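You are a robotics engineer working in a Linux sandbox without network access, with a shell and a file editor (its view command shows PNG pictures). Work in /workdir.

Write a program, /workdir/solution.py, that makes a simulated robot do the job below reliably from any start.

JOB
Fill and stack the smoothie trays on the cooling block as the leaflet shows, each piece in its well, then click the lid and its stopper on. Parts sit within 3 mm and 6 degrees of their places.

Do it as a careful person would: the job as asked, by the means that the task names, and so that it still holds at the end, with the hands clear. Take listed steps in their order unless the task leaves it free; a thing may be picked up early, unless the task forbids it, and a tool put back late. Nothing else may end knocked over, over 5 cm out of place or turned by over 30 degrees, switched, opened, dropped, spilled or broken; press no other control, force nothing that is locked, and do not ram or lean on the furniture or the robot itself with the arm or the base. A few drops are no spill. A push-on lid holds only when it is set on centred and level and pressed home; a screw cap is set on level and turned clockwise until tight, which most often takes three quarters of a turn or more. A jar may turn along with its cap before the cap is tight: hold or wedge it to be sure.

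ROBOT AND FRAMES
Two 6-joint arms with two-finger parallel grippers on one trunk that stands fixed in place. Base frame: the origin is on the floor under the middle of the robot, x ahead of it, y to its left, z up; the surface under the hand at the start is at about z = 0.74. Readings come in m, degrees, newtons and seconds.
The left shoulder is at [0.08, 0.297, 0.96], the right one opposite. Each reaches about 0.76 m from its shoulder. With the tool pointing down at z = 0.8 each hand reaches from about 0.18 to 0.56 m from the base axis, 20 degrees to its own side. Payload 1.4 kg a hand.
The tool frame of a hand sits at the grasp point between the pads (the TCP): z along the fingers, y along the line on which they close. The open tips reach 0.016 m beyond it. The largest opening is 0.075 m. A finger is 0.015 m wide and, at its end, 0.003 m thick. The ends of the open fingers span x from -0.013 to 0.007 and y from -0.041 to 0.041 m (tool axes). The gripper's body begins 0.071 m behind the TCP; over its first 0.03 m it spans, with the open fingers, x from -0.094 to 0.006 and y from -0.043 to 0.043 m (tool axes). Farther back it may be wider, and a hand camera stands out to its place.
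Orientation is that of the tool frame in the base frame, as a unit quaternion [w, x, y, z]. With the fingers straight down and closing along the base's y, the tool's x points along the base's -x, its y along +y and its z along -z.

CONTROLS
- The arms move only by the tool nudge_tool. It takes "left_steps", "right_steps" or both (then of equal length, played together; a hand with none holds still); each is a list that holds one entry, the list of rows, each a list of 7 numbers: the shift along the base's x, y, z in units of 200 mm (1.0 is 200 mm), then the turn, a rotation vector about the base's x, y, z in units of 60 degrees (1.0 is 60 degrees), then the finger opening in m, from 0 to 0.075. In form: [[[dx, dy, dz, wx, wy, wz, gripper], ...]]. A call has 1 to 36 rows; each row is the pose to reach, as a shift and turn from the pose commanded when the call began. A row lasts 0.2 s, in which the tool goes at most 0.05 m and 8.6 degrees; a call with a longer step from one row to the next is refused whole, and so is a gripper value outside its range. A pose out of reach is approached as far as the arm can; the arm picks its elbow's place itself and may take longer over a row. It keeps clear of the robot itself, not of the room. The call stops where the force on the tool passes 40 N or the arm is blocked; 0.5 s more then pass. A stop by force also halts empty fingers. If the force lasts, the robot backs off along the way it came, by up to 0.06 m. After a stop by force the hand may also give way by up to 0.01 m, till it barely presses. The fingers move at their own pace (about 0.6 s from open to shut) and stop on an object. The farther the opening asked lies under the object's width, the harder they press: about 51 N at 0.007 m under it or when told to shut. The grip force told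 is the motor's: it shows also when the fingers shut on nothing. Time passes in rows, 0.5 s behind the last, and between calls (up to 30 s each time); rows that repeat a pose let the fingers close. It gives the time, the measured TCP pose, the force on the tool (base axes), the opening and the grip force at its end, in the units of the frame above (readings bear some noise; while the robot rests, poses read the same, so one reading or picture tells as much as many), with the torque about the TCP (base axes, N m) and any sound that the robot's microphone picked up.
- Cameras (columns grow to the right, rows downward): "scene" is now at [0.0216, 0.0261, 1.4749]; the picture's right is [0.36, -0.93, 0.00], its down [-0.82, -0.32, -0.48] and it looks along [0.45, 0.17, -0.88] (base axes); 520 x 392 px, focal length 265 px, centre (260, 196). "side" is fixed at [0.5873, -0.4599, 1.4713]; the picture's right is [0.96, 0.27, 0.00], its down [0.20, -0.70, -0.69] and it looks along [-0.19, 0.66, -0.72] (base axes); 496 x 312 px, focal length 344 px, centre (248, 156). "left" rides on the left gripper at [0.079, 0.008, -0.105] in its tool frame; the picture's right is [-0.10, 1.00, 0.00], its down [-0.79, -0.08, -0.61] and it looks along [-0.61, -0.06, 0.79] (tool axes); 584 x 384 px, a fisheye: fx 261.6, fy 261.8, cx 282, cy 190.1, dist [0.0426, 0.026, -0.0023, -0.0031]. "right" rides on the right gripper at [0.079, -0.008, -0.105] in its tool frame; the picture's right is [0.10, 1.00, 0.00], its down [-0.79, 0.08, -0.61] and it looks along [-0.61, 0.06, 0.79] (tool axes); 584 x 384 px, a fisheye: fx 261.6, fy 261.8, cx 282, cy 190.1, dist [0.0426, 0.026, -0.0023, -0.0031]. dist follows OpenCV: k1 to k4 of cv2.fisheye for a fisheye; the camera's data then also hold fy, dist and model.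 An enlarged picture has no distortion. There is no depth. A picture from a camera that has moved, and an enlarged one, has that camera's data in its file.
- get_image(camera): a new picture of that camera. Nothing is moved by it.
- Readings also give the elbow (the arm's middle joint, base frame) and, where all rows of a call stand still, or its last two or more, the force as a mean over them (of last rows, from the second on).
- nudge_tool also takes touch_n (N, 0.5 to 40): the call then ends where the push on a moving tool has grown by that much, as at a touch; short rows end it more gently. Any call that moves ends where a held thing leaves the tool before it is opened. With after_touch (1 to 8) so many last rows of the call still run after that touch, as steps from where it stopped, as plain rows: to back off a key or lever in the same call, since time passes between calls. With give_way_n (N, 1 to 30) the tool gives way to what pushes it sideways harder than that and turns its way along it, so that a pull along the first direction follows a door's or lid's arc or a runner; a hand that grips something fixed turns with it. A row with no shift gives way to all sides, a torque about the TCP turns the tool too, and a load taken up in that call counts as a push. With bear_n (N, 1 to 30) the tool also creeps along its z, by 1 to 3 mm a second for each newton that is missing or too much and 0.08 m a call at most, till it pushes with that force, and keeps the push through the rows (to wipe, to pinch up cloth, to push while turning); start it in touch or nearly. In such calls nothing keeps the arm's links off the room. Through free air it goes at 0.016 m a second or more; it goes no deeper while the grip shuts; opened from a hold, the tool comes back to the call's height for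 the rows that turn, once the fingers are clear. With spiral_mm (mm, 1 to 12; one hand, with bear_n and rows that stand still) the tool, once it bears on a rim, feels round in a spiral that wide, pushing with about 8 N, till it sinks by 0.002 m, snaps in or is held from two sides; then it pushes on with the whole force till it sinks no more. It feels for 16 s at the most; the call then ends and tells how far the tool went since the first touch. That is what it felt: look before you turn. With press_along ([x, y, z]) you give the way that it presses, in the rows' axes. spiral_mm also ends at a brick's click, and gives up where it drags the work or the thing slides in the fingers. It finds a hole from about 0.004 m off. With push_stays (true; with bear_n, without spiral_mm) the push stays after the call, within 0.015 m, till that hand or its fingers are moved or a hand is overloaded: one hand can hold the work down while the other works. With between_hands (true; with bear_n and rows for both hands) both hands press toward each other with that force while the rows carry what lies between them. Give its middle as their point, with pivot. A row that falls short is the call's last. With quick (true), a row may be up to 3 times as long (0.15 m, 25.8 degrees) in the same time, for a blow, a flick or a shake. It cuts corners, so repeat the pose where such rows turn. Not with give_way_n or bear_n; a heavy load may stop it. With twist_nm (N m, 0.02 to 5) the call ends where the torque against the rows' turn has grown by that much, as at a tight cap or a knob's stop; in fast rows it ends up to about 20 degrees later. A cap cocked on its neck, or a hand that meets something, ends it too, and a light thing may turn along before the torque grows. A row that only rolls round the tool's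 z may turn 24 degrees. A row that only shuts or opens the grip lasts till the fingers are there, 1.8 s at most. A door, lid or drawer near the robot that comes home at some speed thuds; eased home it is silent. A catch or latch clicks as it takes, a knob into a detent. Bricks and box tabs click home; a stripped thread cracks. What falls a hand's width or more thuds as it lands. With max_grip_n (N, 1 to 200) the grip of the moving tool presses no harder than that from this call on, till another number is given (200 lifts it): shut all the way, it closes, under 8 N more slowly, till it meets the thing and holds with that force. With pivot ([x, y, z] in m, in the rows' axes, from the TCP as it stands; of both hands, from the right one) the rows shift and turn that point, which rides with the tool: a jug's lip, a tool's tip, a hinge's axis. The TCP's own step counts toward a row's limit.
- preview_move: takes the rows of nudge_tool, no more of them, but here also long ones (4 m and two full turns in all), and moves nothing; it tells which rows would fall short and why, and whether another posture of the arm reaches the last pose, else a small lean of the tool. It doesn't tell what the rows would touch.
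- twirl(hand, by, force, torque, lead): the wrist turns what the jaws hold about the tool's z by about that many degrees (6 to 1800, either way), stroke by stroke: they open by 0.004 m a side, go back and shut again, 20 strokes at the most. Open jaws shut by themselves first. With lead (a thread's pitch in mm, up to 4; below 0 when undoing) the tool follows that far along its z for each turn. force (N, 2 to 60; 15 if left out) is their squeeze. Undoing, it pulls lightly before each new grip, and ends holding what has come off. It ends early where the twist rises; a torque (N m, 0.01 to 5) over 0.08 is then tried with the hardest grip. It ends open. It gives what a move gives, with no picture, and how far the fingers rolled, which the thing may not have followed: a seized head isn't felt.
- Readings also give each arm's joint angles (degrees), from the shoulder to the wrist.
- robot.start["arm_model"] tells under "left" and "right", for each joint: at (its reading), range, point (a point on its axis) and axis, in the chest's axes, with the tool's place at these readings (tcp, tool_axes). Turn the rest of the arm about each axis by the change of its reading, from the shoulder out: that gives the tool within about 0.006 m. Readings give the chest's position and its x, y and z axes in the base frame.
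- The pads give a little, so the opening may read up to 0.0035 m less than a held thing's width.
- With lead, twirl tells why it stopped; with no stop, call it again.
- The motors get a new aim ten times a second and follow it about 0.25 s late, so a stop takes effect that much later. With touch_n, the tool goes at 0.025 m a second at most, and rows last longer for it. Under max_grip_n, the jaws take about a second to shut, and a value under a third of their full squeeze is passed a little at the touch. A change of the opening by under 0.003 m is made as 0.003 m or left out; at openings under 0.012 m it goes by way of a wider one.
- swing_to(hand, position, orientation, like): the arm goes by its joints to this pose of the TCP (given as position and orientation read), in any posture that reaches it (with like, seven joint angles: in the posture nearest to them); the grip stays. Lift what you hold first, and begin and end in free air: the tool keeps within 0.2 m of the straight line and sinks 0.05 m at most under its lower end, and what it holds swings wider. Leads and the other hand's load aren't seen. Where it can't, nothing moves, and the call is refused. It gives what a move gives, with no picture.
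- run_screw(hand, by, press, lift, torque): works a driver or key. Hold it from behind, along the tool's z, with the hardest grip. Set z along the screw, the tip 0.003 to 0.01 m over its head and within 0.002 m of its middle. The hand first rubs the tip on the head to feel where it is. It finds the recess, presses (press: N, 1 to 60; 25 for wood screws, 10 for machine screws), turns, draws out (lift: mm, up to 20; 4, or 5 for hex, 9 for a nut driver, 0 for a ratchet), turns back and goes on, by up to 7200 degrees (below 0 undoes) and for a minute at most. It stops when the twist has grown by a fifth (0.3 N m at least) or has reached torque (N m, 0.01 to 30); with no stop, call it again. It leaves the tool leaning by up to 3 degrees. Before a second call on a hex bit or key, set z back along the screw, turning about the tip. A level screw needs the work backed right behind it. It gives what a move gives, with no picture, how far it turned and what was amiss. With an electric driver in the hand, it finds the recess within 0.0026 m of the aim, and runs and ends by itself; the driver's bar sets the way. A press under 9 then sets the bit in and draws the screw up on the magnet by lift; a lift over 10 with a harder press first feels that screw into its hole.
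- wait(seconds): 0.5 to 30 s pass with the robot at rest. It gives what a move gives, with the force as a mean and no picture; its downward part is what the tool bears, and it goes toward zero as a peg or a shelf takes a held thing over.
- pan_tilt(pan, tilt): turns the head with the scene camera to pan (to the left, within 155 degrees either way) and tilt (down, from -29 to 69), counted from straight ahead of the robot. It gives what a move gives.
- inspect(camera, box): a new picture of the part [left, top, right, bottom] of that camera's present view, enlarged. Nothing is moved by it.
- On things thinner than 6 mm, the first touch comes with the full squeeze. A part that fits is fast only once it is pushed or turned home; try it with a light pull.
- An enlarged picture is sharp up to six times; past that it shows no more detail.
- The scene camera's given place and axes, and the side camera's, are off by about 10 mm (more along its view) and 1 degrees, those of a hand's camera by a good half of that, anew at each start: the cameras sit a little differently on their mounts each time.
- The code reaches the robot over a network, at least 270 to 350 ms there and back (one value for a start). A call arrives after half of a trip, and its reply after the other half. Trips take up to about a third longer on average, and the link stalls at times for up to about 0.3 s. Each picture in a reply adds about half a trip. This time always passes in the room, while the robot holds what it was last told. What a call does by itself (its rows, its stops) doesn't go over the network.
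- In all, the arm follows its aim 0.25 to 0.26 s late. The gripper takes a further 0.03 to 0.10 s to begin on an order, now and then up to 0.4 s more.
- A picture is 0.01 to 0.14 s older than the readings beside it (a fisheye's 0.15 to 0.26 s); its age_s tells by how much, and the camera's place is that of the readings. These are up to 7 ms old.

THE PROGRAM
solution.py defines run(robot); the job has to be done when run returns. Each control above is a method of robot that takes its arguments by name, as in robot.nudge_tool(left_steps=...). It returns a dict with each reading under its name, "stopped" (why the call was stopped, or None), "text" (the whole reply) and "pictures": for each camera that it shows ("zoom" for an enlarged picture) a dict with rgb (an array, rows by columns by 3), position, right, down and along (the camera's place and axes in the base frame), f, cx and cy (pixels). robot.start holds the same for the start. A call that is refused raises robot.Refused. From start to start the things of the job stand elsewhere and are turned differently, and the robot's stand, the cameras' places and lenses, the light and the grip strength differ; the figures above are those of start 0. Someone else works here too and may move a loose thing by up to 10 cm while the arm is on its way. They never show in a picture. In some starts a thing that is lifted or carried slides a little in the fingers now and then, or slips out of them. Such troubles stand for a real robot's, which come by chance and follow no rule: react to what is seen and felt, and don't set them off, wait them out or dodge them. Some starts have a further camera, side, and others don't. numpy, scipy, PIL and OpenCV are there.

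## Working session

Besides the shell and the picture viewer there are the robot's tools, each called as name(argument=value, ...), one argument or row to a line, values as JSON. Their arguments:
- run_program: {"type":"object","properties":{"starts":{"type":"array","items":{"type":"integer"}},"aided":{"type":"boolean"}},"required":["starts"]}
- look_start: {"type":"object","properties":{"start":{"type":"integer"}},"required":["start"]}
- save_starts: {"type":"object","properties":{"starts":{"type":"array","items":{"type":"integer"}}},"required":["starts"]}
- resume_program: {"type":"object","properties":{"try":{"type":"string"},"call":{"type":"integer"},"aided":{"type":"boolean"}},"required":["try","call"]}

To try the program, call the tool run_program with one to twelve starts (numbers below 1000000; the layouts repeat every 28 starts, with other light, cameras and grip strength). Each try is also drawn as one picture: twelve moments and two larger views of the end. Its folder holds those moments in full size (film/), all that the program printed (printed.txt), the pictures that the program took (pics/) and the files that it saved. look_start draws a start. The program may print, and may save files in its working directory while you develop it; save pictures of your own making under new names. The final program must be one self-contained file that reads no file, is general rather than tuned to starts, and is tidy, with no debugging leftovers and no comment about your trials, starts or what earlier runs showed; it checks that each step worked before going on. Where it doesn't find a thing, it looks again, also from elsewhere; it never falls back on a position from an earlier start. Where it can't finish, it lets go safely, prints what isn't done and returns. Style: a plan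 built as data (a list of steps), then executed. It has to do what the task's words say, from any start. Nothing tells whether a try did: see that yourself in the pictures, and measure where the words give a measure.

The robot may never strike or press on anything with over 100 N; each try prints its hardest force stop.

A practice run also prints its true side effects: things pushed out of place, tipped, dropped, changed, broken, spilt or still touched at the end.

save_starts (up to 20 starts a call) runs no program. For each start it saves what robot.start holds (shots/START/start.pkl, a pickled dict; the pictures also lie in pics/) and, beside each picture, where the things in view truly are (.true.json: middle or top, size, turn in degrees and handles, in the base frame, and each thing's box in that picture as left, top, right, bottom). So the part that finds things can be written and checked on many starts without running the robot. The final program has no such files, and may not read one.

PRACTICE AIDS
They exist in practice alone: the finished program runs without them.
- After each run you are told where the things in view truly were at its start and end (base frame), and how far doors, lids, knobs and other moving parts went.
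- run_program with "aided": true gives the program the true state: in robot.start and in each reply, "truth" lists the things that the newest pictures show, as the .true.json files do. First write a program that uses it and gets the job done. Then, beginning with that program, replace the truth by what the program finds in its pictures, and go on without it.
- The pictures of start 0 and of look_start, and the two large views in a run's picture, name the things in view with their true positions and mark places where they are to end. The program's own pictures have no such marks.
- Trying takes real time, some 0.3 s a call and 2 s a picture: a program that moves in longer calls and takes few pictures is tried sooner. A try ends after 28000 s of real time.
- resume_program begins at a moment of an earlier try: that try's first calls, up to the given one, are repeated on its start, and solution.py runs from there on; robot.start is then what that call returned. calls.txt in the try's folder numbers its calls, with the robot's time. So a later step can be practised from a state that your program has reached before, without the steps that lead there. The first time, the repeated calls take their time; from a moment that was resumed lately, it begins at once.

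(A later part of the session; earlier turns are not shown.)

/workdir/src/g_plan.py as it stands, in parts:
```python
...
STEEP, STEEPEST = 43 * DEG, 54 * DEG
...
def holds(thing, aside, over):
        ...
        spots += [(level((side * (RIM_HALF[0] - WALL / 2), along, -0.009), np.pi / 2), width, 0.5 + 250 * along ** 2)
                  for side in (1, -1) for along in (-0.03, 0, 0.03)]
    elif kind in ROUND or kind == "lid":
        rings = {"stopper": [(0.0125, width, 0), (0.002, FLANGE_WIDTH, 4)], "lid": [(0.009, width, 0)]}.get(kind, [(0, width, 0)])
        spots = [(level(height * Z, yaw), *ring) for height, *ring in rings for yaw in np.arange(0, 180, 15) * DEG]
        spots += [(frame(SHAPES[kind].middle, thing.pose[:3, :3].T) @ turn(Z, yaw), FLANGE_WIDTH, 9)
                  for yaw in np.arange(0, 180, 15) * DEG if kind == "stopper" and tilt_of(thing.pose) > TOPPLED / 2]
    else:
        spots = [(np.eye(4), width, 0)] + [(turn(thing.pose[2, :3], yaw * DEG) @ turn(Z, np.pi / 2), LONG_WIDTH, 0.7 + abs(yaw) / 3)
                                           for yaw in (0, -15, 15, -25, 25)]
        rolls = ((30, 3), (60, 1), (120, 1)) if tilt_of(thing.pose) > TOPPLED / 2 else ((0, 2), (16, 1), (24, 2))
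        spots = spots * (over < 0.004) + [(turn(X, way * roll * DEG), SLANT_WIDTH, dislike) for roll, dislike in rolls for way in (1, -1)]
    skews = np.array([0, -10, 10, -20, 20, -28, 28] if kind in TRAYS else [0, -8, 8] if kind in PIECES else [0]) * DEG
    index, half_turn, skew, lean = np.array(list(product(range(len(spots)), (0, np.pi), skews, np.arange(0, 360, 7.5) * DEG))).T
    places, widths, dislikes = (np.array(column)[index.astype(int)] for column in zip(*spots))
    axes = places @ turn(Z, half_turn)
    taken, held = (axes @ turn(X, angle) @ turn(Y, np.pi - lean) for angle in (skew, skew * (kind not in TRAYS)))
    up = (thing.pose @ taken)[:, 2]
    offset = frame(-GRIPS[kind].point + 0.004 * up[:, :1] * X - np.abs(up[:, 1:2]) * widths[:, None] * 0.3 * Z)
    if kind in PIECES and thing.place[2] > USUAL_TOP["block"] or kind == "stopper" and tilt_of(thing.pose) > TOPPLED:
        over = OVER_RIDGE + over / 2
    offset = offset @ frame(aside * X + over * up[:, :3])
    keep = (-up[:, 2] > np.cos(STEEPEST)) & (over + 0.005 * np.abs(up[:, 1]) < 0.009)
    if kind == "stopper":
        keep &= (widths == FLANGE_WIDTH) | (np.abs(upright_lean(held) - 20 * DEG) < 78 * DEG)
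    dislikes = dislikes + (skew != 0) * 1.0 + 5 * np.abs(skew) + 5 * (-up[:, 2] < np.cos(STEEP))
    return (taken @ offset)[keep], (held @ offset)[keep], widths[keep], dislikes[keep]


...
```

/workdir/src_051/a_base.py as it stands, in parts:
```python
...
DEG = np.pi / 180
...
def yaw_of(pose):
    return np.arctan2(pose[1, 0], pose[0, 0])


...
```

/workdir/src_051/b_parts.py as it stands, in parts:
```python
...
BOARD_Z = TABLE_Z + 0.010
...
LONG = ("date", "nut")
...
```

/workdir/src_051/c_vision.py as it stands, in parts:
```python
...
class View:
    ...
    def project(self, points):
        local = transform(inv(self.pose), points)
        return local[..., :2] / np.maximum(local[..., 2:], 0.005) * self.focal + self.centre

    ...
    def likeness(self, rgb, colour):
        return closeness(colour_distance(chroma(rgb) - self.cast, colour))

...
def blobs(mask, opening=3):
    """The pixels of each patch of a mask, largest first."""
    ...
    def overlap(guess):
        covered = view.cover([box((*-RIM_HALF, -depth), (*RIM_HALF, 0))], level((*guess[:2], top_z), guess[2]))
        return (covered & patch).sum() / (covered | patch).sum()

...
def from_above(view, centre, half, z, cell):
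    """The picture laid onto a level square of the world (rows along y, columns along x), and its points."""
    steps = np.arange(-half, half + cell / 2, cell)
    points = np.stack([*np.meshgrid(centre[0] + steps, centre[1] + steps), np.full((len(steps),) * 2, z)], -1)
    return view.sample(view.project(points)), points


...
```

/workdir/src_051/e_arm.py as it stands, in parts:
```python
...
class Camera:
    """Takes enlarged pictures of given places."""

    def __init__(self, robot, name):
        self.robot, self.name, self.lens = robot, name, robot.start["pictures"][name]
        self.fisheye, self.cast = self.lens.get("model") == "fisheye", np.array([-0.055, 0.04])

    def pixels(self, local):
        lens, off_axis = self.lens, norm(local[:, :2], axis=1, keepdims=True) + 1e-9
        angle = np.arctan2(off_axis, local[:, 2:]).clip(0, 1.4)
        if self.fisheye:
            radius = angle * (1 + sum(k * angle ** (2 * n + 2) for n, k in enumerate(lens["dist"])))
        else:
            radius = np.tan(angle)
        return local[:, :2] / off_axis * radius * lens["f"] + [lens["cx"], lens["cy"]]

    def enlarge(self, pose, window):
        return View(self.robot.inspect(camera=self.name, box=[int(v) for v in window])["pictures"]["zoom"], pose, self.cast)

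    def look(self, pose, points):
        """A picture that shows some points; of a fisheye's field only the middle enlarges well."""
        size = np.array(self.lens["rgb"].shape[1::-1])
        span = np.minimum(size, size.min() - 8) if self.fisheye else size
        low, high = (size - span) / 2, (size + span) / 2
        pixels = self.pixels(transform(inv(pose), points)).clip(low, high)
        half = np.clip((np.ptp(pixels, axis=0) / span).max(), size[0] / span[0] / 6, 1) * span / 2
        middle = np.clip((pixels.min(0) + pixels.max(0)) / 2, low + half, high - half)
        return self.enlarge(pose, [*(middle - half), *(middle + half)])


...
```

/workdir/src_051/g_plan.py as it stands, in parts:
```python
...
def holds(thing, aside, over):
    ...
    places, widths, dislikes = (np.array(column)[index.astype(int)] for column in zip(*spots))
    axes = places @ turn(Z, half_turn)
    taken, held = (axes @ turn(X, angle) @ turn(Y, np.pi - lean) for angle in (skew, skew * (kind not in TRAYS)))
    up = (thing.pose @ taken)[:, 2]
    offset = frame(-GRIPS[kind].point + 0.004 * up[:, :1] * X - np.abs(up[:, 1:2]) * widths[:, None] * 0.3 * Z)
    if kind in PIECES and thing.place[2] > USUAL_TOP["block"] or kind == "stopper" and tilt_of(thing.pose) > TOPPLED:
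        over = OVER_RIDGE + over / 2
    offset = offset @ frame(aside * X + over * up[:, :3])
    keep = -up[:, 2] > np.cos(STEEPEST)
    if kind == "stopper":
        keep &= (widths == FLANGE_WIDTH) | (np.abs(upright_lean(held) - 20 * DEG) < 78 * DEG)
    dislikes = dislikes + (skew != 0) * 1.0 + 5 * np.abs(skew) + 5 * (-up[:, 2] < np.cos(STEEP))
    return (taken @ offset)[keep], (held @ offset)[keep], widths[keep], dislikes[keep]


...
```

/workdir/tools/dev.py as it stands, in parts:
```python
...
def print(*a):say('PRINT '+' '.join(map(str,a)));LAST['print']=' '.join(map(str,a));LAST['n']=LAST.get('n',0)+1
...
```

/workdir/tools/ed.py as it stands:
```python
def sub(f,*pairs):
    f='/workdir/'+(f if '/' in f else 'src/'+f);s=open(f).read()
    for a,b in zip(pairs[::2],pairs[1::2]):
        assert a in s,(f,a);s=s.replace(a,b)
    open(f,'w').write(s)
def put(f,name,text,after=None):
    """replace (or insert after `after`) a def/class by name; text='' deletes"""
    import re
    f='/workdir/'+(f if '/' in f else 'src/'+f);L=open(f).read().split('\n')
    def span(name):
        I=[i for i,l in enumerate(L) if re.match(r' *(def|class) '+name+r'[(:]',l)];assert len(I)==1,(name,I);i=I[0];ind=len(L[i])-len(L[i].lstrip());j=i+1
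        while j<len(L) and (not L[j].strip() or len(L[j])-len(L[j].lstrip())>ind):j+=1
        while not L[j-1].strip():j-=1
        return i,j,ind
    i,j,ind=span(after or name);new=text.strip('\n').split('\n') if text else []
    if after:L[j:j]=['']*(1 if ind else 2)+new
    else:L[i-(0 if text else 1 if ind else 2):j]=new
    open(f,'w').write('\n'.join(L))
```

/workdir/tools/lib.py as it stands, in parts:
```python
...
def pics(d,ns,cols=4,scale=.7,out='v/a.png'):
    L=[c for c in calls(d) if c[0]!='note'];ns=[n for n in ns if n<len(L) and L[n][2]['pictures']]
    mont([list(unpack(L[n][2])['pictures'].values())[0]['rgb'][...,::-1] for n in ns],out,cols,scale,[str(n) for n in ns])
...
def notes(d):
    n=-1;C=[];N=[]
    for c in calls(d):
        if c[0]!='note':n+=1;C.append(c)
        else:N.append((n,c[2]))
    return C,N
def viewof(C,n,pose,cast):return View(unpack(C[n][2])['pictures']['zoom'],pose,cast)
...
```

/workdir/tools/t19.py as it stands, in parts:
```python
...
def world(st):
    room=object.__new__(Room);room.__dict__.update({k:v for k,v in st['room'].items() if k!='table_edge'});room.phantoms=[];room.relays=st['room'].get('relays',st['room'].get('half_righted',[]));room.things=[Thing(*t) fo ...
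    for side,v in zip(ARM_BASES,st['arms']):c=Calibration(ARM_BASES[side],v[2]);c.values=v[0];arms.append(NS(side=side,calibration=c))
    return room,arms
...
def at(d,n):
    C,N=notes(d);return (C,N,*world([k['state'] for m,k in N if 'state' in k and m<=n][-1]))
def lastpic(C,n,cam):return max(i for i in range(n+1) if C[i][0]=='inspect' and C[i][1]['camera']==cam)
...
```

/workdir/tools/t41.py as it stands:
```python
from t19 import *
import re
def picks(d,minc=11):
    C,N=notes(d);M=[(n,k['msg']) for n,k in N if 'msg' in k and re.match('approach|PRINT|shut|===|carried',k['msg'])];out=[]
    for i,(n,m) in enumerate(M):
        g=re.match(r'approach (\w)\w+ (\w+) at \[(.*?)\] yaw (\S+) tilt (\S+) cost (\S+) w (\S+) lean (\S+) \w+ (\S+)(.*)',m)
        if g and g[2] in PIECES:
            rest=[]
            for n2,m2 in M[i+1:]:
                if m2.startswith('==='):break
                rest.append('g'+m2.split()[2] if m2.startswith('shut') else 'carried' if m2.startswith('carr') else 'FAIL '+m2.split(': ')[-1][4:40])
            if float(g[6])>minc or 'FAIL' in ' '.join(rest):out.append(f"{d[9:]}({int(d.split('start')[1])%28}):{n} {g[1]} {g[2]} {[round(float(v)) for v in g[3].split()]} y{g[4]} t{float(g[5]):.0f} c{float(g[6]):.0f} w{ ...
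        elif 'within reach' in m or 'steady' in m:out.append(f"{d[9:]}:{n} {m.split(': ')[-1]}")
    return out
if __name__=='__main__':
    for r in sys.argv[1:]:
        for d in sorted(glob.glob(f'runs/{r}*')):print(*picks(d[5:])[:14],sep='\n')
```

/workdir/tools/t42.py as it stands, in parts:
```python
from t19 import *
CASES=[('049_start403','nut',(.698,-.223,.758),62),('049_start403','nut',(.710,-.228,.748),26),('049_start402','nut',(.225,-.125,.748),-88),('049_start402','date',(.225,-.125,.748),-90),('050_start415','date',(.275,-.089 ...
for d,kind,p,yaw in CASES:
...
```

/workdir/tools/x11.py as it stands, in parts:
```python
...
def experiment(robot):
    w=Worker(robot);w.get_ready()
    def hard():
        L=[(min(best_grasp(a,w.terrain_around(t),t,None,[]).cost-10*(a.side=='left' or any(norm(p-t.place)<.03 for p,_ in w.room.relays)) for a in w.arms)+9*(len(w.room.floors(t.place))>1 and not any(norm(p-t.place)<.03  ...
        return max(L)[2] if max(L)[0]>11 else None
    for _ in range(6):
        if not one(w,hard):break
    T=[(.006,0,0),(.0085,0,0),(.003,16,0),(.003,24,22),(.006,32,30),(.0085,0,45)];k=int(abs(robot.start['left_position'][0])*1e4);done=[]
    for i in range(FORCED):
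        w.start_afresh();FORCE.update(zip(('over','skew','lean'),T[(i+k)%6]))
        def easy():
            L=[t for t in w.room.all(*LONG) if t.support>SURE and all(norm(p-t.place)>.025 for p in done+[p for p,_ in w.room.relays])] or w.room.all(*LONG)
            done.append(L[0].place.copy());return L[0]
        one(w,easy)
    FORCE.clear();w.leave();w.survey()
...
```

run_program(
  starts=[431,403,459,402,430,421,427,415],
  aided=true,
)

```text
start 431: the program ran to its end; ended at 476 s after 260 calls; force stops 0; side effects: none; picture: runs/052_start431/film.png
truly, at the start (base frame, m): cooling block middle [0.488, 0.183, 0.755], turned 99.0 degrees; yellow freezer tray middle [0.624, 0.566, 0.768], turned -90.0 degrees; banana round middle [0.482, -0.137, 0.76], turned 10.0 degrees; banana round middle [0.479, -0.079, 0.76], turned 13.0 degrees; banana round middle [0.595, -0.167, 0.76], turned 177.0 degrees; large date middle [0.534, -0.08, 0.758], turned -8.0 degrees; large date middle [0.535, -0.023, 0.758], turned 0.0 degrees; green freezer tray middle [0.484, 0.385, 0.768], turned 1.0 degrees; banana round middle [0.482, 0.032, 0.76], turned 11.0 degrees; dried apricot middle [0.48, -0.024, 0.758], turned -170.0 degrees; banana round middle [0.372, -0.154, 0.755], turned 91.0 degrees; brazil nut middle [0.698, -0.223, 0.758], turned 62.0 degrees; brazil nut middle [0.432, -0.188, 0.758], turned 100.0 degrees; pink freezer tray middle [0.464, 0.566, 0.768], turned -90.0 degrees; dried apricot middle [0.424, -0.024, 0.758], turned -18.0 degrees; banana round middle [0.426, -0.134, 0.76], turned -11.0 degrees
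truly, at the end (base frame, m): cooling block middle [0.488, 0.183, 0.755], turned 99.0 degrees; yellow freezer tray middle [0.624, 0.566, 0.768], turned -90.0 degrees; banana round middle [0.482, -0.137, 0.76], turned 10.0 degrees; banana round middle [0.479, -0.079, 0.76], turned 13.0 degrees; banana round middle [0.595, -0.167, 0.76], turned 177.0 degrees; large date middle [0.535, -0.08, 0.758], turned -9.0 degrees; large date middle [0.535, -0.023, 0.758], turned 0.0 degrees; green freezer tray middle [0.484, 0.385, 0.768], turned 1.0 degrees; banana round middle [0.482, 0.032, 0.76], turned 11.0 degrees; dried apricot middle [0.48, -0.024, 0.758], turned -170.0 degrees; banana round middle [0.372, -0.154, 0.755], turned 91.0 degrees; brazil nut middle [0.411, -0.077, 0.758], turned 100.0 degrees; brazil nut middle [0.432, -0.187, 0.758], turned 99.0 degrees; pink freezer tray middle [0.464, 0.566, 0.768], turned -90.0 degrees; dried apricot middle [0.424, -0.024, 0.758], turned -18.0 degrees; banana round middle [0.426, -0.134, 0.76], turned -11.0 degrees
cpu 19 prints 3 x: the fingers did not close on the date

start 403: the program ran to its end; ended at 438 s after 260 calls; force stops 0; side effects: none; picture: runs/052_start403/film.png
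truly, at the start (base frame, m): cooling block middle [0.488, 0.183, 0.755], turned 99.0 degrees; yellow freezer tray middle [0.623, 0.566, 0.768], turned -90.0 degrees; banana round middle [0.482, -0.136, 0.76], turned 10.0 degrees; banana round middle [0.479, -0.078, 0.76], turned 13.0 degrees; banana round middle [0.595, -0.167, 0.76], turned 177.0 degrees; large date middle [0.534, -0.08, 0.758], turned -8.0 degrees; large date middle [0.535, -0.023, 0.758], turned 0.0 degrees; green freezer tray middle [0.484, 0.385, 0.768], turned 1.0 degrees; banana round middle [0.482, 0.032, 0.76], turned 11.0 degrees; dried apricot middle [0.48, -0.024, 0.758], turned -170.0 degrees; banana round middle [0.372, -0.154, 0.755], turned 91.0 degrees; brazil nut middle [0.698, -0.223, 0.758], turned 62.0 degrees; brazil nut middle [0.432, -0.188, 0.758], turned 100.0 degrees; pink freezer tray middle [0.463, 0.566, 0.768], turned -90.0 degrees; dried apricot middle [0.424, -0.024, 0.758], turned -18.0 degrees; banana round middle [0.426, -0.134, 0.76], turned -11.0 degrees
truly, at the end (base frame, m): cooling block middle [0.488, 0.183, 0.755], turned 99.0 degrees; yellow freezer tray middle [0.623, 0.566, 0.768], turned -90.0 degrees; banana round middle [0.482, -0.136, 0.76], turned 10.0 degrees; banana round middle [0.479, -0.078, 0.76], turned 13.0 degrees; banana round middle [0.595, -0.167, 0.76], turned 177.0 degrees; large date middle [0.535, -0.078, 0.758], turned -9.0 degrees; large date middle [0.535, -0.023, 0.758], turned 0.0 degrees; green freezer tray middle [0.484, 0.385, 0.768], turned 1.0 degrees; banana round middle [0.482, 0.032, 0.76], turned 11.0 degrees; dried apricot middle [0.48, -0.024, 0.758], turned -170.0 degrees; banana round middle [0.372, -0.154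, 0.755], turned 91.0 degrees; brazil nut middle [0.41, -0.086, 0.758], turned 141.0 degrees; brazil nut middle [0.434, -0.185, 0.758], turned 101.0 degrees; pink freezer tray middle [0.463, 0.566, 0.768], turned -90.0 degrees; dried apricot middle [0.424, -0.024, 0.758], turned -18.0 degrees; banana round middle [0.426, -0.134, 0.76], turned -11.0 degrees
cpu 19 prints 1 x: the fingers did not close on the date

start 459: the program ran to its end; ended at 427 s after 262 calls; force stops 0; side effects: none; picture: runs/052_start459/film.png
truly, at the start (base frame, m): cooling block middle [0.488, 0.183, 0.755], turned 99.0 degrees; yellow freezer tray middle [0.623, 0.566, 0.768], turned -90.0 degrees; banana round middle [0.482, -0.136, 0.76], turned 10.0 degrees; banana round middle [0.479, -0.078, 0.76], turned 13.0 degrees; banana round middle [0.595, -0.167, 0.76], turned 177.0 degrees; large date middle [0.534, -0.08, 0.758], turned -8.0 degrees; large date middle [0.535, -0.023, 0.758], turned 0.0 degrees; green freezer tray middle [0.484, 0.385, 0.768], turned 1.0 degrees; banana round middle [0.482, 0.032, 0.76], turned 11.0 degrees; dried apricot middle [0.48, -0.024, 0.758], turned -170.0 degrees; banana round middle [0.372, -0.154, 0.755], turned 91.0 degrees; brazil nut middle [0.698, -0.223, 0.758], turned 62.0 degrees; brazil nut middle [0.432, -0.188, 0.758], turned 100.0 degrees; pink freezer tray middle [0.463, 0.566, 0.768], turned -90.0 degrees; dried apricot middle [0.424, -0.024, 0.758], turned -18.0 degrees; banana round middle [0.426, -0.134, 0.76], turned -11.0 degrees
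truly, at the end (base frame, m): cooling block middle [0.488, 0.183, 0.755], turned 99.0 degrees; yellow freezer tray middle [0.623, 0.566, 0.768], turned -90.0 degrees; banana round middle [0.482, -0.136, 0.76], turned 10.0 degrees; banana round middle [0.479, -0.078, 0.76], turned 13.0 degrees; banana round middle [0.595, -0.167, 0.76], turned 177.0 degrees; large date middle [0.534, -0.08, 0.758], turned -8.0 degrees; large date middle [0.535, -0.023, 0.758], turned 0.0 degrees; green freezer tray middle [0.484, 0.385, 0.768], turned 1.0 degrees; banana round middle [0.482, 0.032, 0.76], turned 11.0 degrees; dried apricot middle [0.48, -0.024, 0.758], turned -170.0 degrees; banana round middle [0.372, -0.154, 0.755], turned 91.0 degrees; brazil nut middle [0.412, -0.084, 0.758], turned 56.0 degrees; brazil nut middle [0.433, -0.187, 0.758], turned 101.0 degrees; pink freezer tray middle [0.463, 0.566, 0.768], turned -90.0 degrees; dried apricot middle [0.424, -0.024, 0.758], turned -18.0 degrees; banana round middle [0.426, -0.134, 0.76], turned -11.0 degrees
cpu 20 prints 1 x: the date is not in the hand as it should be

start 402: the program ran to its end; ended at 461 s after 271 calls; force stops 0; side effects: none; picture: runs/052_start402/film.png
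truly, at the start (base frame, m): cooling block middle [0.432, 0.194, 0.755], turned -6.0 degrees; yellow freezer tray middle [0.469, 0.563, 0.768], turned -91.0 degrees; banana round middle [0.211, -0.183, 0.755], turned -103.0 degrees; banana round middle [0.329, -0.078, 0.76], turned 13.0 degrees; banana round middle [0.332, -0.021, 0.76], turned 11.0 degrees; large date middle [0.446, -0.19, 0.758], turned 173.0 degrees; large date middle [0.385, -0.023, 0.758], turned 0.0 degrees; green freezer tray middle [0.43, 0.376, 0.768], turned -1.0 degrees; banana round middle [0.332, 0.032, 0.76], turned 11.0 degrees; dried apricot middle [0.277, -0.081, 0.758], turned -10.0 degrees; banana round middle [0.306, -0.193, 0.76], turned -130.0 degrees; brazil nut middle [0.225, -0.125, 0.748], turned -88.0 degrees; brazil nut middle [0.387, -0.17, 0.758], turned 173.0 degrees; pink freezer tray middle [0.263, 0.449, 0.768], turned -92.0 degrees; dried apricot middle [0.274, -0.024, 0.758], turned -18.0 degrees; banana round middle [0.386, -0.072, 0.76], turned 48.0 degrees
truly, at the end (base frame, m): cooling block middle [0.432, 0.194, 0.755], turned -6.0 degrees; yellow freezer tray middle [0.469, 0.563, 0.768], turned -91.0 degrees; banana round middle [0.211, -0.183, 0.755], turned -103.0 degrees; banana round middle [0.329, -0.078, 0.76], turned 13.0 degrees; banana round middle [0.332, -0.021, 0.76], turned 11.0 degrees; large date middle [0.322, -0.142, 0.758], turned 164.0 degrees; large date middle [0.386, -0.014, 0.758], turned -3.0 degrees; green freezer tray middle [0.43, 0.376, 0.768], turned -1.0 degrees; banana round middle [0.332, 0.032, 0.76], turned 11.0 degrees; dried apricot middle [0.277, -0.08, 0.758], turned -10.0 degrees; banana round middle [0.306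, -0.193, 0.76], turned -130.0 degrees; brazil nut middle [0.289, 0.123, 0.748], turned -134.0 degrees; brazil nut middle [0.274, -0.143, 0.758], turned -150.0 degrees; pink freezer tray middle [0.263, 0.449, 0.768], turned -92.0 degrees; dried apricot middle [0.274, -0.024, 0.758], turned -18.0 degrees; banana round middle [0.386, -0.072, 0.76], turned 48.0 degrees
cpu 19 prints 1 x: the fingers did not close on the date

start 430: the program ran to its end; ended at 523 s after 291 calls; force stops 0; side effects: none; picture: runs/052_start430/film.png
truly, at the start (base frame, m): cooling block middle [0.432, 0.194, 0.755], turned -6.0 degrees; yellow freezer tray middle [0.469, 0.563, 0.768], turned -91.0 degrees; banana round middle [0.211, -0.183, 0.755], turned -103.0 degrees; banana round middle [0.329, -0.079, 0.76], turned 13.0 degrees; banana round middle [0.332, -0.022, 0.76], turned 11.0 degrees; large date middle [0.446, -0.19, 0.758], turned 173.0 degrees; large date middle [0.385, -0.023, 0.758], turned 0.0 degrees; green freezer tray middle [0.43, 0.376, 0.768], turned -1.0 degrees; banana round middle [0.332, 0.032, 0.76], turned 11.0 degrees; dried apricot middle [0.277, -0.081, 0.758], turned -10.0 degrees; banana round middle [0.306, -0.193, 0.76], turned -130.0 degrees; brazil nut middle [0.225, -0.125, 0.748], turned -88.0 degrees; brazil nut middle [0.387, -0.17, 0.758], turned 173.0 degrees; pink freezer tray middle [0.263, 0.449, 0.768], turned -92.0 degrees; dried apricot middle [0.274, -0.024, 0.758], turned -18.0 degrees; banana round middle [0.386, -0.072, 0.76], turned 48.0 degrees
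truly, at the end (base frame, m): cooling block middle [0.432, 0.194, 0.755], turned -6.0 degrees; yellow freezer tray middle [0.469, 0.563, 0.768], turned -91.0 degrees; banana round middle [0.211, -0.183, 0.755], turned -103.0 degrees; banana round middle [0.329, -0.079, 0.76], turned 13.0 degrees; banana round middle [0.332, -0.022, 0.76], turned 11.0 degrees; large date middle [0.313, 0.098, 0.748], turned 165.0 degrees; large date middle [0.384, -0.021, 0.758], turned 44.0 degrees; green freezer tray middle [0.43, 0.376, 0.768], turned -1.0 degrees; banana round middle [0.332, 0.032, 0.76], turned 11.0 degrees; dried apricot middle [0.277, -0.081, 0.758], turned -10.0 degrees; banana round middle [0.306, -0.193, 0.76], turned -130.0 degrees; brazil nut middle [0.277, 0.122, 0.748], turned -135.0 degrees; brazil nut middle [0.385, -0.141, 0.758], turned 166.0 degrees; pink freezer tray middle [0.263, 0.449, 0.768], turned -92.0 degrees; dried apricot middle [0.274, -0.024, 0.758], turned -18.0 degrees; banana round middle [0.386, -0.072, 0.76], turned 48.0 degrees
cpu 23 prints 2 x: the nut is no longer where it was

start 421: the program ran to its end; ended at 113 s after 70 calls; force stops 0; side effects: none; picture: runs/052_start421/film.png
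truly, at the start (base frame, m): cooling block middle [0.485, 0.276, 0.755], turned -94.0 degrees; yellow freezer tray middle [0.58, 0.669, 0.768], turned -119.0 degrees; banana round middle [0.382, -0.036, 0.76], turned 10.0 degrees; banana round middle [0.436, -0.035, 0.76], turned -153.0 degrees; banana round middle [0.343, 0.076, 0.76], turned 33.0 degrees; large date middle [0.434, 0.02, 0.758], turned -8.0 degrees; large date middle [0.435, 0.077, 0.758], turned 0.0 degrees; green freezer tray middle [0.484, 0.479, 0.768], turned 2.0 degrees; banana round middle [0.382, 0.132, 0.76], turned 11.0 degrees; dried apricot middle [0.35, 0.023, 0.758], turned 163.0 degrees; banana round middle [0.326, -0.09, 0.76], turned -16.0 degrees; brazil nut middle [0.435, -0.09, 0.758], turned -1.0 degrees; brazil nut middle [0.618, -0.125, 0.754], turned 131.0 degrees; pink freezer tray middle [0.351, 0.704, 0.768], turned -78.0 degrees; dried apricot middle [0.276, 0.079, 0.753], turned 5.0 degrees; banana round middle [0.326, -0.034, 0.76], turned -11.0 degrees
truly, at the end (base frame, m): cooling block middle [0.485, 0.276, 0.755], turned -94.0 degrees; yellow freezer tray middle [0.58, 0.669, 0.768], turned -119.0 degrees; banana round middle [0.382, -0.036, 0.76], turned 10.0 degrees; banana round middle [0.436, -0.035, 0.76], turned -153.0 degrees; banana round middle [0.343, 0.076, 0.76], turned 33.0 degrees; large date middle [0.434, 0.02, 0.758], turned -8.0 degrees; large date middle [0.435, 0.077, 0.758], turned 0.0 degrees; green freezer tray middle [0.484, 0.479, 0.768], turned 2.0 degrees; banana round middle [0.382, 0.132, 0.76], turned 11.0 degrees; dried apricot middle [0.35, 0.023, 0.758], turned 163.0 degrees; banana round middle [0.326, -0.09, 0.76],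 turned -16.0 degrees; brazil nut middle [0.435, -0.09, 0.758], turned -1.0 degrees; brazil nut middle [0.618, -0.125, 0.754], turned 131.0 degrees; pink freezer tray middle [0.351, 0.704, 0.768], turned -78.0 degrees; dried apricot middle [0.276, 0.079, 0.753], turned 5.0 degrees; banana round middle [0.326, -0.034, 0.76], turned -11.0 degrees
cpu 9 prints 1 hing,*terms) if FORCE else _bg(arm,terrain,thing,*terms)

start 427: the program ran to its end; ended at 477 s after 259 calls; force stops 0; side effects: none; picture: runs/052_start427/film.png
truly, at the start (base frame, m): cooling block middle [0.534, 0.237, 0.755], turned -83.0 degrees; yellow freezer tray middle [0.616, 0.614, 0.768], turned 155.0 degrees; banana round middle [0.432, -0.086, 0.76], turned 10.0 degrees; banana round middle [0.455, -0.031, 0.76], turned 54.0 degrees; banana round middle [0.432, 0.029, 0.76], turned 11.0 degrees; large date middle [0.361, 0.033, 0.758], turned 25.0 degrees; large date middle [0.641, -0.165, 0.758], turned 102.0 degrees; green freezer tray middle [0.54, 0.432, 0.768], turned 0.0 degrees; banana round middle [0.428, 0.114, 0.76], turned -84.0 degrees; dried apricot middle [0.377, -0.03, 0.758], turned -10.0 degrees; banana round middle [0.376, -0.14, 0.76], turned -16.0 degrees; brazil nut middle [0.557, -0.121, 0.758], turned -97.0 degrees; brazil nut middle [0.319, -0.144, 0.749], turned -59.0 degrees; pink freezer tray middle [0.415, 0.62, 0.768], turned -90.0 degrees; dried apricot middle [0.504, -0.147, 0.758], turned -133.0 degrees; banana round middle [0.5, 0.023, 0.76], turned 89.0 degrees
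truly, at the end (base frame, m): cooling block middle [0.534, 0.237, 0.755], turned -83.0 degrees; yellow freezer tray middle [0.616, 0.614, 0.768], turned 155.0 degrees; banana round middle [0.433, -0.087, 0.76], turned 10.0 degrees; banana round middle [0.456, -0.031, 0.76], turned 54.0 degrees; banana round middle [0.432, 0.029, 0.76], turned 11.0 degrees; large date middle [0.369, 0.028, 0.758], turned 46.0 degrees; large date middle [0.378, -0.076, 0.758], turned 154.0 degrees; green freezer tray middle [0.54, 0.432, 0.768], turned 0.0 degrees; banana round middle [0.429, 0.114, 0.76], turned -84.0 degrees; dried apricot middle [0.378, -0.031, 0.758], turned -10.0 degrees; banana round middle [0.377, -0.14, 0.76], turned -16.0 degrees; brazil nut middle [0.568, -0.116, 0.758], turned -114.0 degrees; brazil nut middle [0.368, 0.173, 0.748], turned 90.0 degrees; pink freezer tray middle [0.415, 0.62, 0.768], turned -90.0 degrees; dried apricot middle [0.505, -0.147, 0.758], turned -133.0 degrees; banana round middle [0.501, 0.023, 0.76], turned 90.0 degrees
cpu 17 prints 2 x: the date is not in the hand as it should be

start 415: the program ran to its end; ended at 396 s after 208 calls; force stops 0; side effects: none; picture: runs/052_start415/film.png
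truly, at the start (base frame, m): cooling block middle [0.461, 0.185, 0.755], turned -95.0 degrees; yellow freezer tray middle [0.525, 0.57, 0.768], turned -90.0 degrees; banana round middle [0.382, -0.136, 0.76], turned 10.0 degrees; banana round middle [0.335, -0.093, 0.76], turned -1.0 degrees; banana round middle [0.33, -0.02, 0.76], turned -115.0 degrees; large date middle [0.434, -0.08, 0.758], turned -8.0 degrees; large date middle [0.275, -0.089, 0.749], turned -93.0 degrees; green freezer tray middle [0.49, 0.382, 0.768], turned 0.0 degrees; banana round middle [0.348, 0.075, 0.755], turned -143.0 degrees; dried apricot middle [0.444, -0.023, 0.758], turned -102.0 degrees; banana round middle [0.274, -0.188, 0.755], turned 101.0 degrees; brazil nut middle [0.435, -0.19, 0.758], turned -1.0 degrees; brazil nut middle [0.436, -0.138, 0.758], turned 1.0 degrees; pink freezer tray middle [0.337, 0.56, 0.768], turned -74.0 degrees; dried apricot middle [0.271, -0.021, 0.751], turned -115.0 degrees; banana round middle [0.275, 0.059, 0.755], turned 150.0 degrees
truly, at the end (base frame, m): cooling block middle [0.461, 0.185, 0.755], turned -95.0 degrees; yellow freezer tray middle [0.525, 0.57, 0.768], turned -90.0 degrees; banana round middle [0.382, -0.136, 0.76], turned 10.0 degrees; banana round middle [0.335, -0.093, 0.76], turned -1.0 degrees; banana round middle [0.33, -0.02, 0.76], turned -115.0 degrees; large date middle [0.434, -0.08, 0.758], turned -8.0 degrees; large date middle [0.314, 0.02, 0.759], turned -133.0 degrees; green freezer tray middle [0.49, 0.382, 0.768], turned 0.0 degrees; banana round middle [0.348, 0.076, 0.755], turned -143.0 degrees; dried apricot middle [0.444, -0.023, 0.758], turned -102.0 degrees; banana round middle [0.274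, -0.188, 0.755], turned 101.0 degrees; brazil nut middle [0.37, 0.012, 0.758], turned -45.0 degrees; brazil nut middle [0.312, 0.144, 0.748], turned 30.0 degrees; pink freezer tray middle [0.337, 0.56, 0.768], turned -74.0 degrees; dried apricot middle [0.271, -0.021, 0.751], turned -116.0 degrees; banana round middle [0.275, 0.059, 0.755], turned 151.0 degrees
cpu 14 prints None
```

```bash
cd /workdir; rm -rf runs/052*/pics; tools/r <<'E'
from t41 import *
L=[l for d in sorted(glob.glob('runs/052*')) for l in picks(d[5:],-1)]
print(*[l[:125] for l in L if ' F ' not in l],sep='\n');print()
print(*sorted(' '.join([l.split()[i] for i in (12,13,10,2,0,7)]+l.split()[15:])[:85] for l in L if ' F ' in l),sep='\n')
log('052_start421',0,999,'PRINT')
E
```

```text
402(10):66 r nut [225, -120, 748] y91 t0 c12 w40 l23 relay sk0 tip+1 g39.7 carried
402(10):94 r date [566, -229, 748] y0 t67 c11 w40 l22 relay sk0 tip-3 g39.1 carried
403(11):71 r nut [707, -219, 754] y64 t51 c30 w40 l47 relay sk-4 tip+0 g39.6 carried
415(23):61 r date [271, -93, 748] y87 t0 c12 w40 l22 relay sk0 tip+1 g39.3 carried
427(7):64 r date [639, -161, 758] y102 t0 c8 w40 l37 relay sk0 tip-2 g39.2 carried
427(7):97 r nut [318, -143, 751] y-58 t63 c15 w40 l11 relay sk-8 tip-3 g40.0 carried
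430(10):92 r nut [234, -122, 748] y92 t0 c12 w40 l22 relay sk0 tip+1 g39.9 carried
430(10):120 r date [574, -233, 750] y1 t66 c11 w40 l14 relay sk0 tip-4 g38.6 carried
431(11):66 r nut [701, -213, 756] y62 t0 c25 w40 l46 relay sk8 tip+0 g39.4 carried
459(11):75 r nut [694, -237, 756] y61 t0 c24 w40 l46 relay sk8 tip+0 g39.3 carried

sk-16 tip+1 l16 nut 431(11):122 t0 g17.8 carried
sk-16 tip+1 l18 date 459(11):232 t0 g17.9 carried
sk-24 tip+1 l25 nut 403(11):108 t0 g17.6 carried
sk-32 tip+6 l43 nut 427(7):132 t0 g0.0 FAIL fingers did not close on the nut
sk0 tip+2 l0 date 403(11):226 t0 g16.5 carried
sk0 tip+2 l0 date 427(7):183 t0 g16.0 carried
sk0 tip+2 l0 date 459(11):142 t0 g15.0 carried
sk0 tip+2 l8 date 415(23):180 t0 g18.5 carried
sk0 tip+5 l0 date 427(7):220 t0 g12.8 FAIL date is not in the hand as it should
sk0 tip+5 l0 nut 402(10):141 t0 g14.8 carried
sk0 tip+5 l22 date 459(11):187 t0 g12.5 FAIL date is not in the hand as it should
sk0 tip+7 l37 date 403(11):182 t0 g15.2 carried
sk0 tip+7 l37 nut 459(11):115 t0 g14.1 carried
sk0 tip+7 l38 date 415(23):145 t0 g17.7 carried
sk0 tip+7 l38 date 427(7):152 t0 g18.4 carried
sk0 tip+7 l38 date 430(10):261 t0 g17.2 carried
sk0 tip+7 l38 date 431(11):223 t0 g14.1 carried
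sk16 tip+1 l16 date 402(10):171 t0 g18.3 carried
sk16 tip+1 l16 nut 430(10):162 t0 g18.2 carried
sk24 tip+1 l25 nut 415(23):91 t0 g17.7 carried
sk24 tip+2 l28 date 402(10):200 t0 g17.7 carried
sk24 tip+2 l28 date 430(10):190 t0 g17.5 carried
sk24 tip+2 l32 date 431(11):149 t0 g17.3 carried
sk32 tip+6 l43 date 402(10):233 t0 g11.9 FAIL fingers did not close on the date
sk32 tip+6 l43 date 403(11):137 t0 g11.4 FAIL fingers did not close on the date
sk32 tip+6 l43 date 430(10):224 t0 g17.5 carried
sk32 tip+6 l43 date 431(11):182 t0 g12.3 FAIL fingers did not close on the date
sk32 tip+6 l43 nut 415(23):117 t0 g17.4 carried
70 PRINT hing,*terms) if FORCE else _bg(arm,terrain,thing,*terms)
                                                                               ~~~^^^^^^^^^^^^^^^^^^^^^^^^^^
  File "solution.py", line 1498, in best_grasp
    grasps.append(best_hold(shift, arm, terrain, thing, *terms))
                  ~~~~~~~~~^^^^^^^^^^^^^^^^^^^^^^^^^^^^^^^^^^^^
  File "solution.py", line 1487, in best_hold
    best = np.argmin(costs + np.minimum(onward, relay))
    return _wrapfunc(a, 'argmin', axis=axis, out=out, **kwds)
    return bound(*args, **kwds)
ValueError: attempt to get argmin of an empty sequence
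```

```bash
cd /workdir
tools/r <<'E'
from ed import *
sub('g_plan.py',
'''    keep = (-up[:, 2] > np.cos(STEEPEST)) & (over + 0.005 * np.abs(up[:, 1]) < 0.009)
''','''    keep = -up[:, 2] > np.cos(STEEPEST)
''',
'''    dislikes = dislikes + (skew != 0) * 1.0 + 5 * np.abs(skew) + 5 * (-up[:, 2] < np.cos(STEEP))
''','''    too_high = over + 0.012 * np.abs(up[:, 1]) * (thing.kind in LONG) > 0.009
    dislikes = dislikes + (skew != 0) * 1.0 + 5 * np.abs(skew) + 5 * (-up[:, 2] < np.cos(STEEP)) + 15 * too_high
''',
'0.7 + abs(yaw) / 3)','0.7 + yaw ** 2 / 56)','for yaw in (0, -15, 15, -25, 25)]','for yaw in (0, -8, 8, -15, 15, -23, 23)]')
from t19 import *
for d,ns in(('050_start416',(358,479)),('050_start418',(459,)),('050_start424',(120,))):
    C,N=notes(d)
    for n in ns:
        i=lastpic(C,n,'left');e=C[i][2]['pictures']['zoom']['position'];t=min((t for t in C[i][2]['truth'] if t['size'][0]<.05),key=lambda t:norm(np.subtract(t['centre'],e)));print(d,n,t['name'],t['centre'],t['tilt'])
C,N,room,arms=at('050_start416',358);print(room.board[:3,3])
ov=[n for n in range(330,358) if C[n][0]=='inspect' and C[n][1]['camera']=='scene'];print([(n,C[n][1]['box']) for n in ov])
pics('050_start416',[max(ov,key=lambda n:(C[n][1]['box'][2]-C[n][1]['box'][0],n)),358],2,1)
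E
```

```text
050_start416 358 large date [0.445, 0.172, 0.78] 0
050_start416 479 brazil nut [0.445, 0.173, 0.811] 0
050_start418 459 banana round [0.384, 0.185, 0.782] 0
050_start424 120 dried apricot [0.355, -0.068, 0.758] 0
[ 0.46 -0.12  0.75]
[(344, [35, 50, 454, 366]), (345, [258, 194, 421, 317]), (346, [283, 148, 417, 248]), (347, [185, 140, 272, 206]), (348, [209, 170, 298, 237]), (349, [185, 139, 272, 204])]
```

View /workdir/v/a.png

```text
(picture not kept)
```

```bash
cd /workdir; tools/r <<'E'
from t19 import *
ims=[]
for d in sorted(glob.glob('runs/050*')+glob.glob('runs/049*'))[::2]:
    C,N=notes(d[5:]);S=[(n,k) for n,k in N if k.get('who')=='survey' and not k['state']['held']];out=''
    for n,k in (S[0],S[len(S)//4],S[len(S)//2],S[-1]):
        room,arms=world(k['state']);i=max(j for j in range(n+1) if C[j][0]=='inspect' and C[j][1]['camera']=='scene' and C[j][1]['box'][2]-C[j][1]['box'][0]>380)
        v=viewof(C,i,room.eye,k['state']['cast']);rgb,points=from_above(v,(0.5,0.25),0.66,BOARD_Z,0.003);wood=ndimage.binary_closing(v.likeness(rgb,'wood')>.5)
        P=[points[p[:,1],p[:,0]]-room.board[:3,3] for p in blobs(wood) if len(p)>1000];P=[p for p in P if p[:,1].mean()>.3]
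        if P:p=np.vstack(P);out+=f' | {len(P)} '+' '.join(f'{x*1e3:.0f}' for x in np.percentile(p[:,:2],[.5,99.5],axis=0).T.ravel())
    print(d[14:],round(yaw_of(room.board)/DEG),out)
E
grep -n "BOARD_HALF\|\.board" src/*.py | cut -c1-150
```

```text
src/b_parts.py:133:BOARD_HALF = np.array([0.164, 0.144])
src/f_room.py:138:        self.board, self.overview, self.stack_view = None, None, None
src/f_room.py:155:        view.hidden = view.cover(LEAFLET[3:], frame(self.board[:3, 3]))
src/f_room.py:244:            if self.board is None or norm(np.sort(sides)[::-1] - 2 * BOARD_HALF) < 0.012:
src/f_room.py:245:                self.board = level((*centre, BOARD_Z), (degrees + 90 * (sides[0] < sides[1])) * DEG)
src/f_room.py:246:        if self.board is None:
src/f_room.py:251:        return self.board[0, 3] - BOARD_HALF[0] - BOARD_TO_TABLE_EDGE
src/f_room.py:256:        slabs = [(self.board, BOARD_HALF, 0)] + [(thing.pose, RIM_HALF, FLOOR_Z[thing.kind]) for thing in self.all(*FLOOR_Z)]
src/f_room.py:267:        fall = self.board[:3, :2] @ (transform(inv(self.board), pose[:3, 3])[:2] / BOARD_HALF) ** 5
src/f_room.py:275:        view.hidden = (hidden | view.cover(LEAFLET[int(expected):], frame(self.board[:3, 3]))
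src/f_room.py:335:        if self.board is None:
src/f_room.py:352:        views = [self.look(box((-0.13, -0.2, 0), (0.13, 0.2, 0)) + self.board[:3, 3] + ahead * X) for ahead in (-0.09, 0.11)]
src/f_room.py:353:        holders = [holder for view in views for holder in holder_in(view, self.board)]
src/g_plan.py:24:        solids = [PLATE, transform(room.board, rectangle(BOARD_HALF, 0.011, 0)[0])]
src/g_plan.py:25:        solids += [strip + room.board[:3, 3] for strip in LEAFLET]Traceback (most recent call last):
  File "<stdin>", line 6, in <module>
ValueError: max() iterable argument is empty
```

```bash
cd /workdir; cat > tools/t43.py <<'E'
from t19 import *
def overview(C,n,k):
    room,arms=world(k['state']);i=max(j for j in range(n+1) if C[j][0]=='inspect' and C[j][1]['camera']=='scene' and C[j][1]['box'][2]-C[j][1]['box'][0]>320)
    room.overview=viewof(C,i,room.eye,k['state']['cast']);return room
if __name__=='__main__':
  ims=[];lab=[]
  for d in sorted(glob.glob('runs/050*')+glob.glob('runs/049*')):
    C,N=notes(d[5:]);S=[(n,k) for n,k in N if k.get('who')=='survey' and not k['state']['held']];out=''
    for n,k in (S[0],S[len(S)//2],S[-1]):
        room=overview(C,n,k);v=room.overview;rgb,points=from_above(v,(0.5,0.25),0.66,BOARD_Z,0.003);wood=ndimage.binary_closing(v.likeness(rgb,'wood')>.5)
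        P=[points[p[:,1],p[:,0]]-room.board[:3,3] for p in blobs(wood) if len(p)>1000];P=[p for p in P if p[:,1].mean()>.3]
        if P:p=np.vstack(P);out+=f' | {len(P)} '+' '.join(f'{x*1e3:.0f}' for x in np.percentile(p[:,:2],[.5,99.5],axis=0).T.ravel())
        if n==S[0][0]:
            q=v.project(np.array([(.195+.54*.28,.48,.28),(.195+.54*.28,.06,.28),(.195+.54*.09,.06,.09),(.195+.54*.09,.48,.09)])+room.board[:3,3]-.01*Z)
            ims.append(cv2.warpPerspective(v.rgb[...,::-1].clip(0,255).astype(np.uint8),cv2.getPerspectiveTransform(q.astype(np.float32),np.float32([(0,0),(300,0),(300,150),(0,150)])),(300,150),flags=cv2.INTER_CUBIC));lab.append(d[14:])
    if int(d[14:])%2:print(d[14:],round(yaw_of(room.board)/DEG),out)
  cv2.imwrite('v/a.png',np.vstack([np.hstack(ims[i:i+4]) for i in range(0,24,4)]))
E
tools/r tools/t43.py
```

```text
403 180  | 1 -168 150 382 739 | 1 -168 147 384 747 | 1 -171 147 385 748
405 180  | 1 -165 146 385 577 | 1 -165 153 388 754 | 1 -165 153 388 754
407 180  | 1 -165 147 386 668 | 1 -167 151 385 751 | 1 -167 151 386 752
409 180  | 1 -181 128 389 575 | 1 -178 149 394 754 | 1 -175 146 397 763
411 178  | 1 -151 170 382 751 | 1 -150 171 385 748 | 1 -150 168 385 751Traceback (most recent call last):
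  File "/workdir/tools/t43.py", line 10, in <module>
    room=overview(C,n,k);v=room.overview;rgb,points=from_above(v,(0.5,0.25),0.66,BOARD_Z,0.003);wood=ndimage.binary_closing(v.likeness(rgb,'wood')>.5)
  File "/workdir/tools/t43.py", line 3, in overview
    room,arms=world(k['state']);i=max(j for j in range(n+1) if C[j][0]=='inspect' and C[j][1]['camera']=='scene' and C[j][1]['box'][2]-C[j][1]['box'][0]>320)
                                  ~~~^^^^^^^^^^^^^^^^^^^^^^^^^^^^^^^^^^^^^^^^^^^^^^^^^^^^^^^^^^^^^^^^^^^^^^^^^^^^^^^^^^^^^^^^^^^^^^^^^^^^^^^^^^^^^^^^^^^^^^^^
ValueError: max() iterable argument is empty
```

View /workdir/v/a.png

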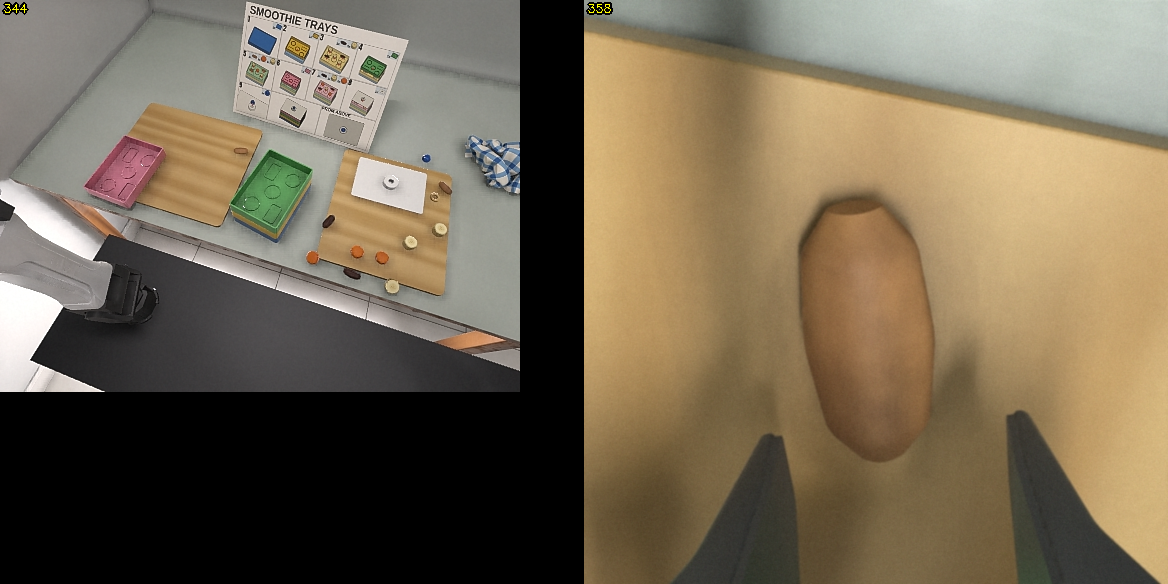

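```bash
cd /workdir; tools/r <<'E'
from ed import *
sub('tools/t43.py',"i=max(j for j in range(n+1) if C[j][0]=='inspect' and C[j][1]['camera']=='scene' and C[j][1]['box'][2]-C[j][1]['box'][0]>320)",
"I=[j for j in range(n+1) if C[j][0]=='inspect' and C[j][1]['camera']=='scene'];i=max(j for j in I if np.abs(np.subtract(C[j][1]['box'],C[I[0]][1]['box'])).max()<25)")
E
tools/r tools/t43.py | tail -7
```

```text
413 180  | 1 -169 143 381 738 | 1 -169 149 382 748 | 1 -169 149 382 748
415 180  | 1 -162 147 384 750 | 1 -161 157 385 751 | 1 -163 155 388 751
417 180  | 1 -180 141 382 607 | 1 -177 144 391 751 | 1 -178 143 391 754
419 179  | 1 -154 161 384 750 | 1 -154 164 385 748 | 1 -155 163 385 751
421 180  | 1 -171 141 376 748 | 1 -169 149 376 748 | 1 -171 147 379 748
423 180  | 1 -160 152 384 753 | 1 -159 159 382 748 | 1 -159 156 385 754
425 180  | 1 -164 151 383 611 | 1 -160 158 383 749 | 1 -165 153 386 752
```

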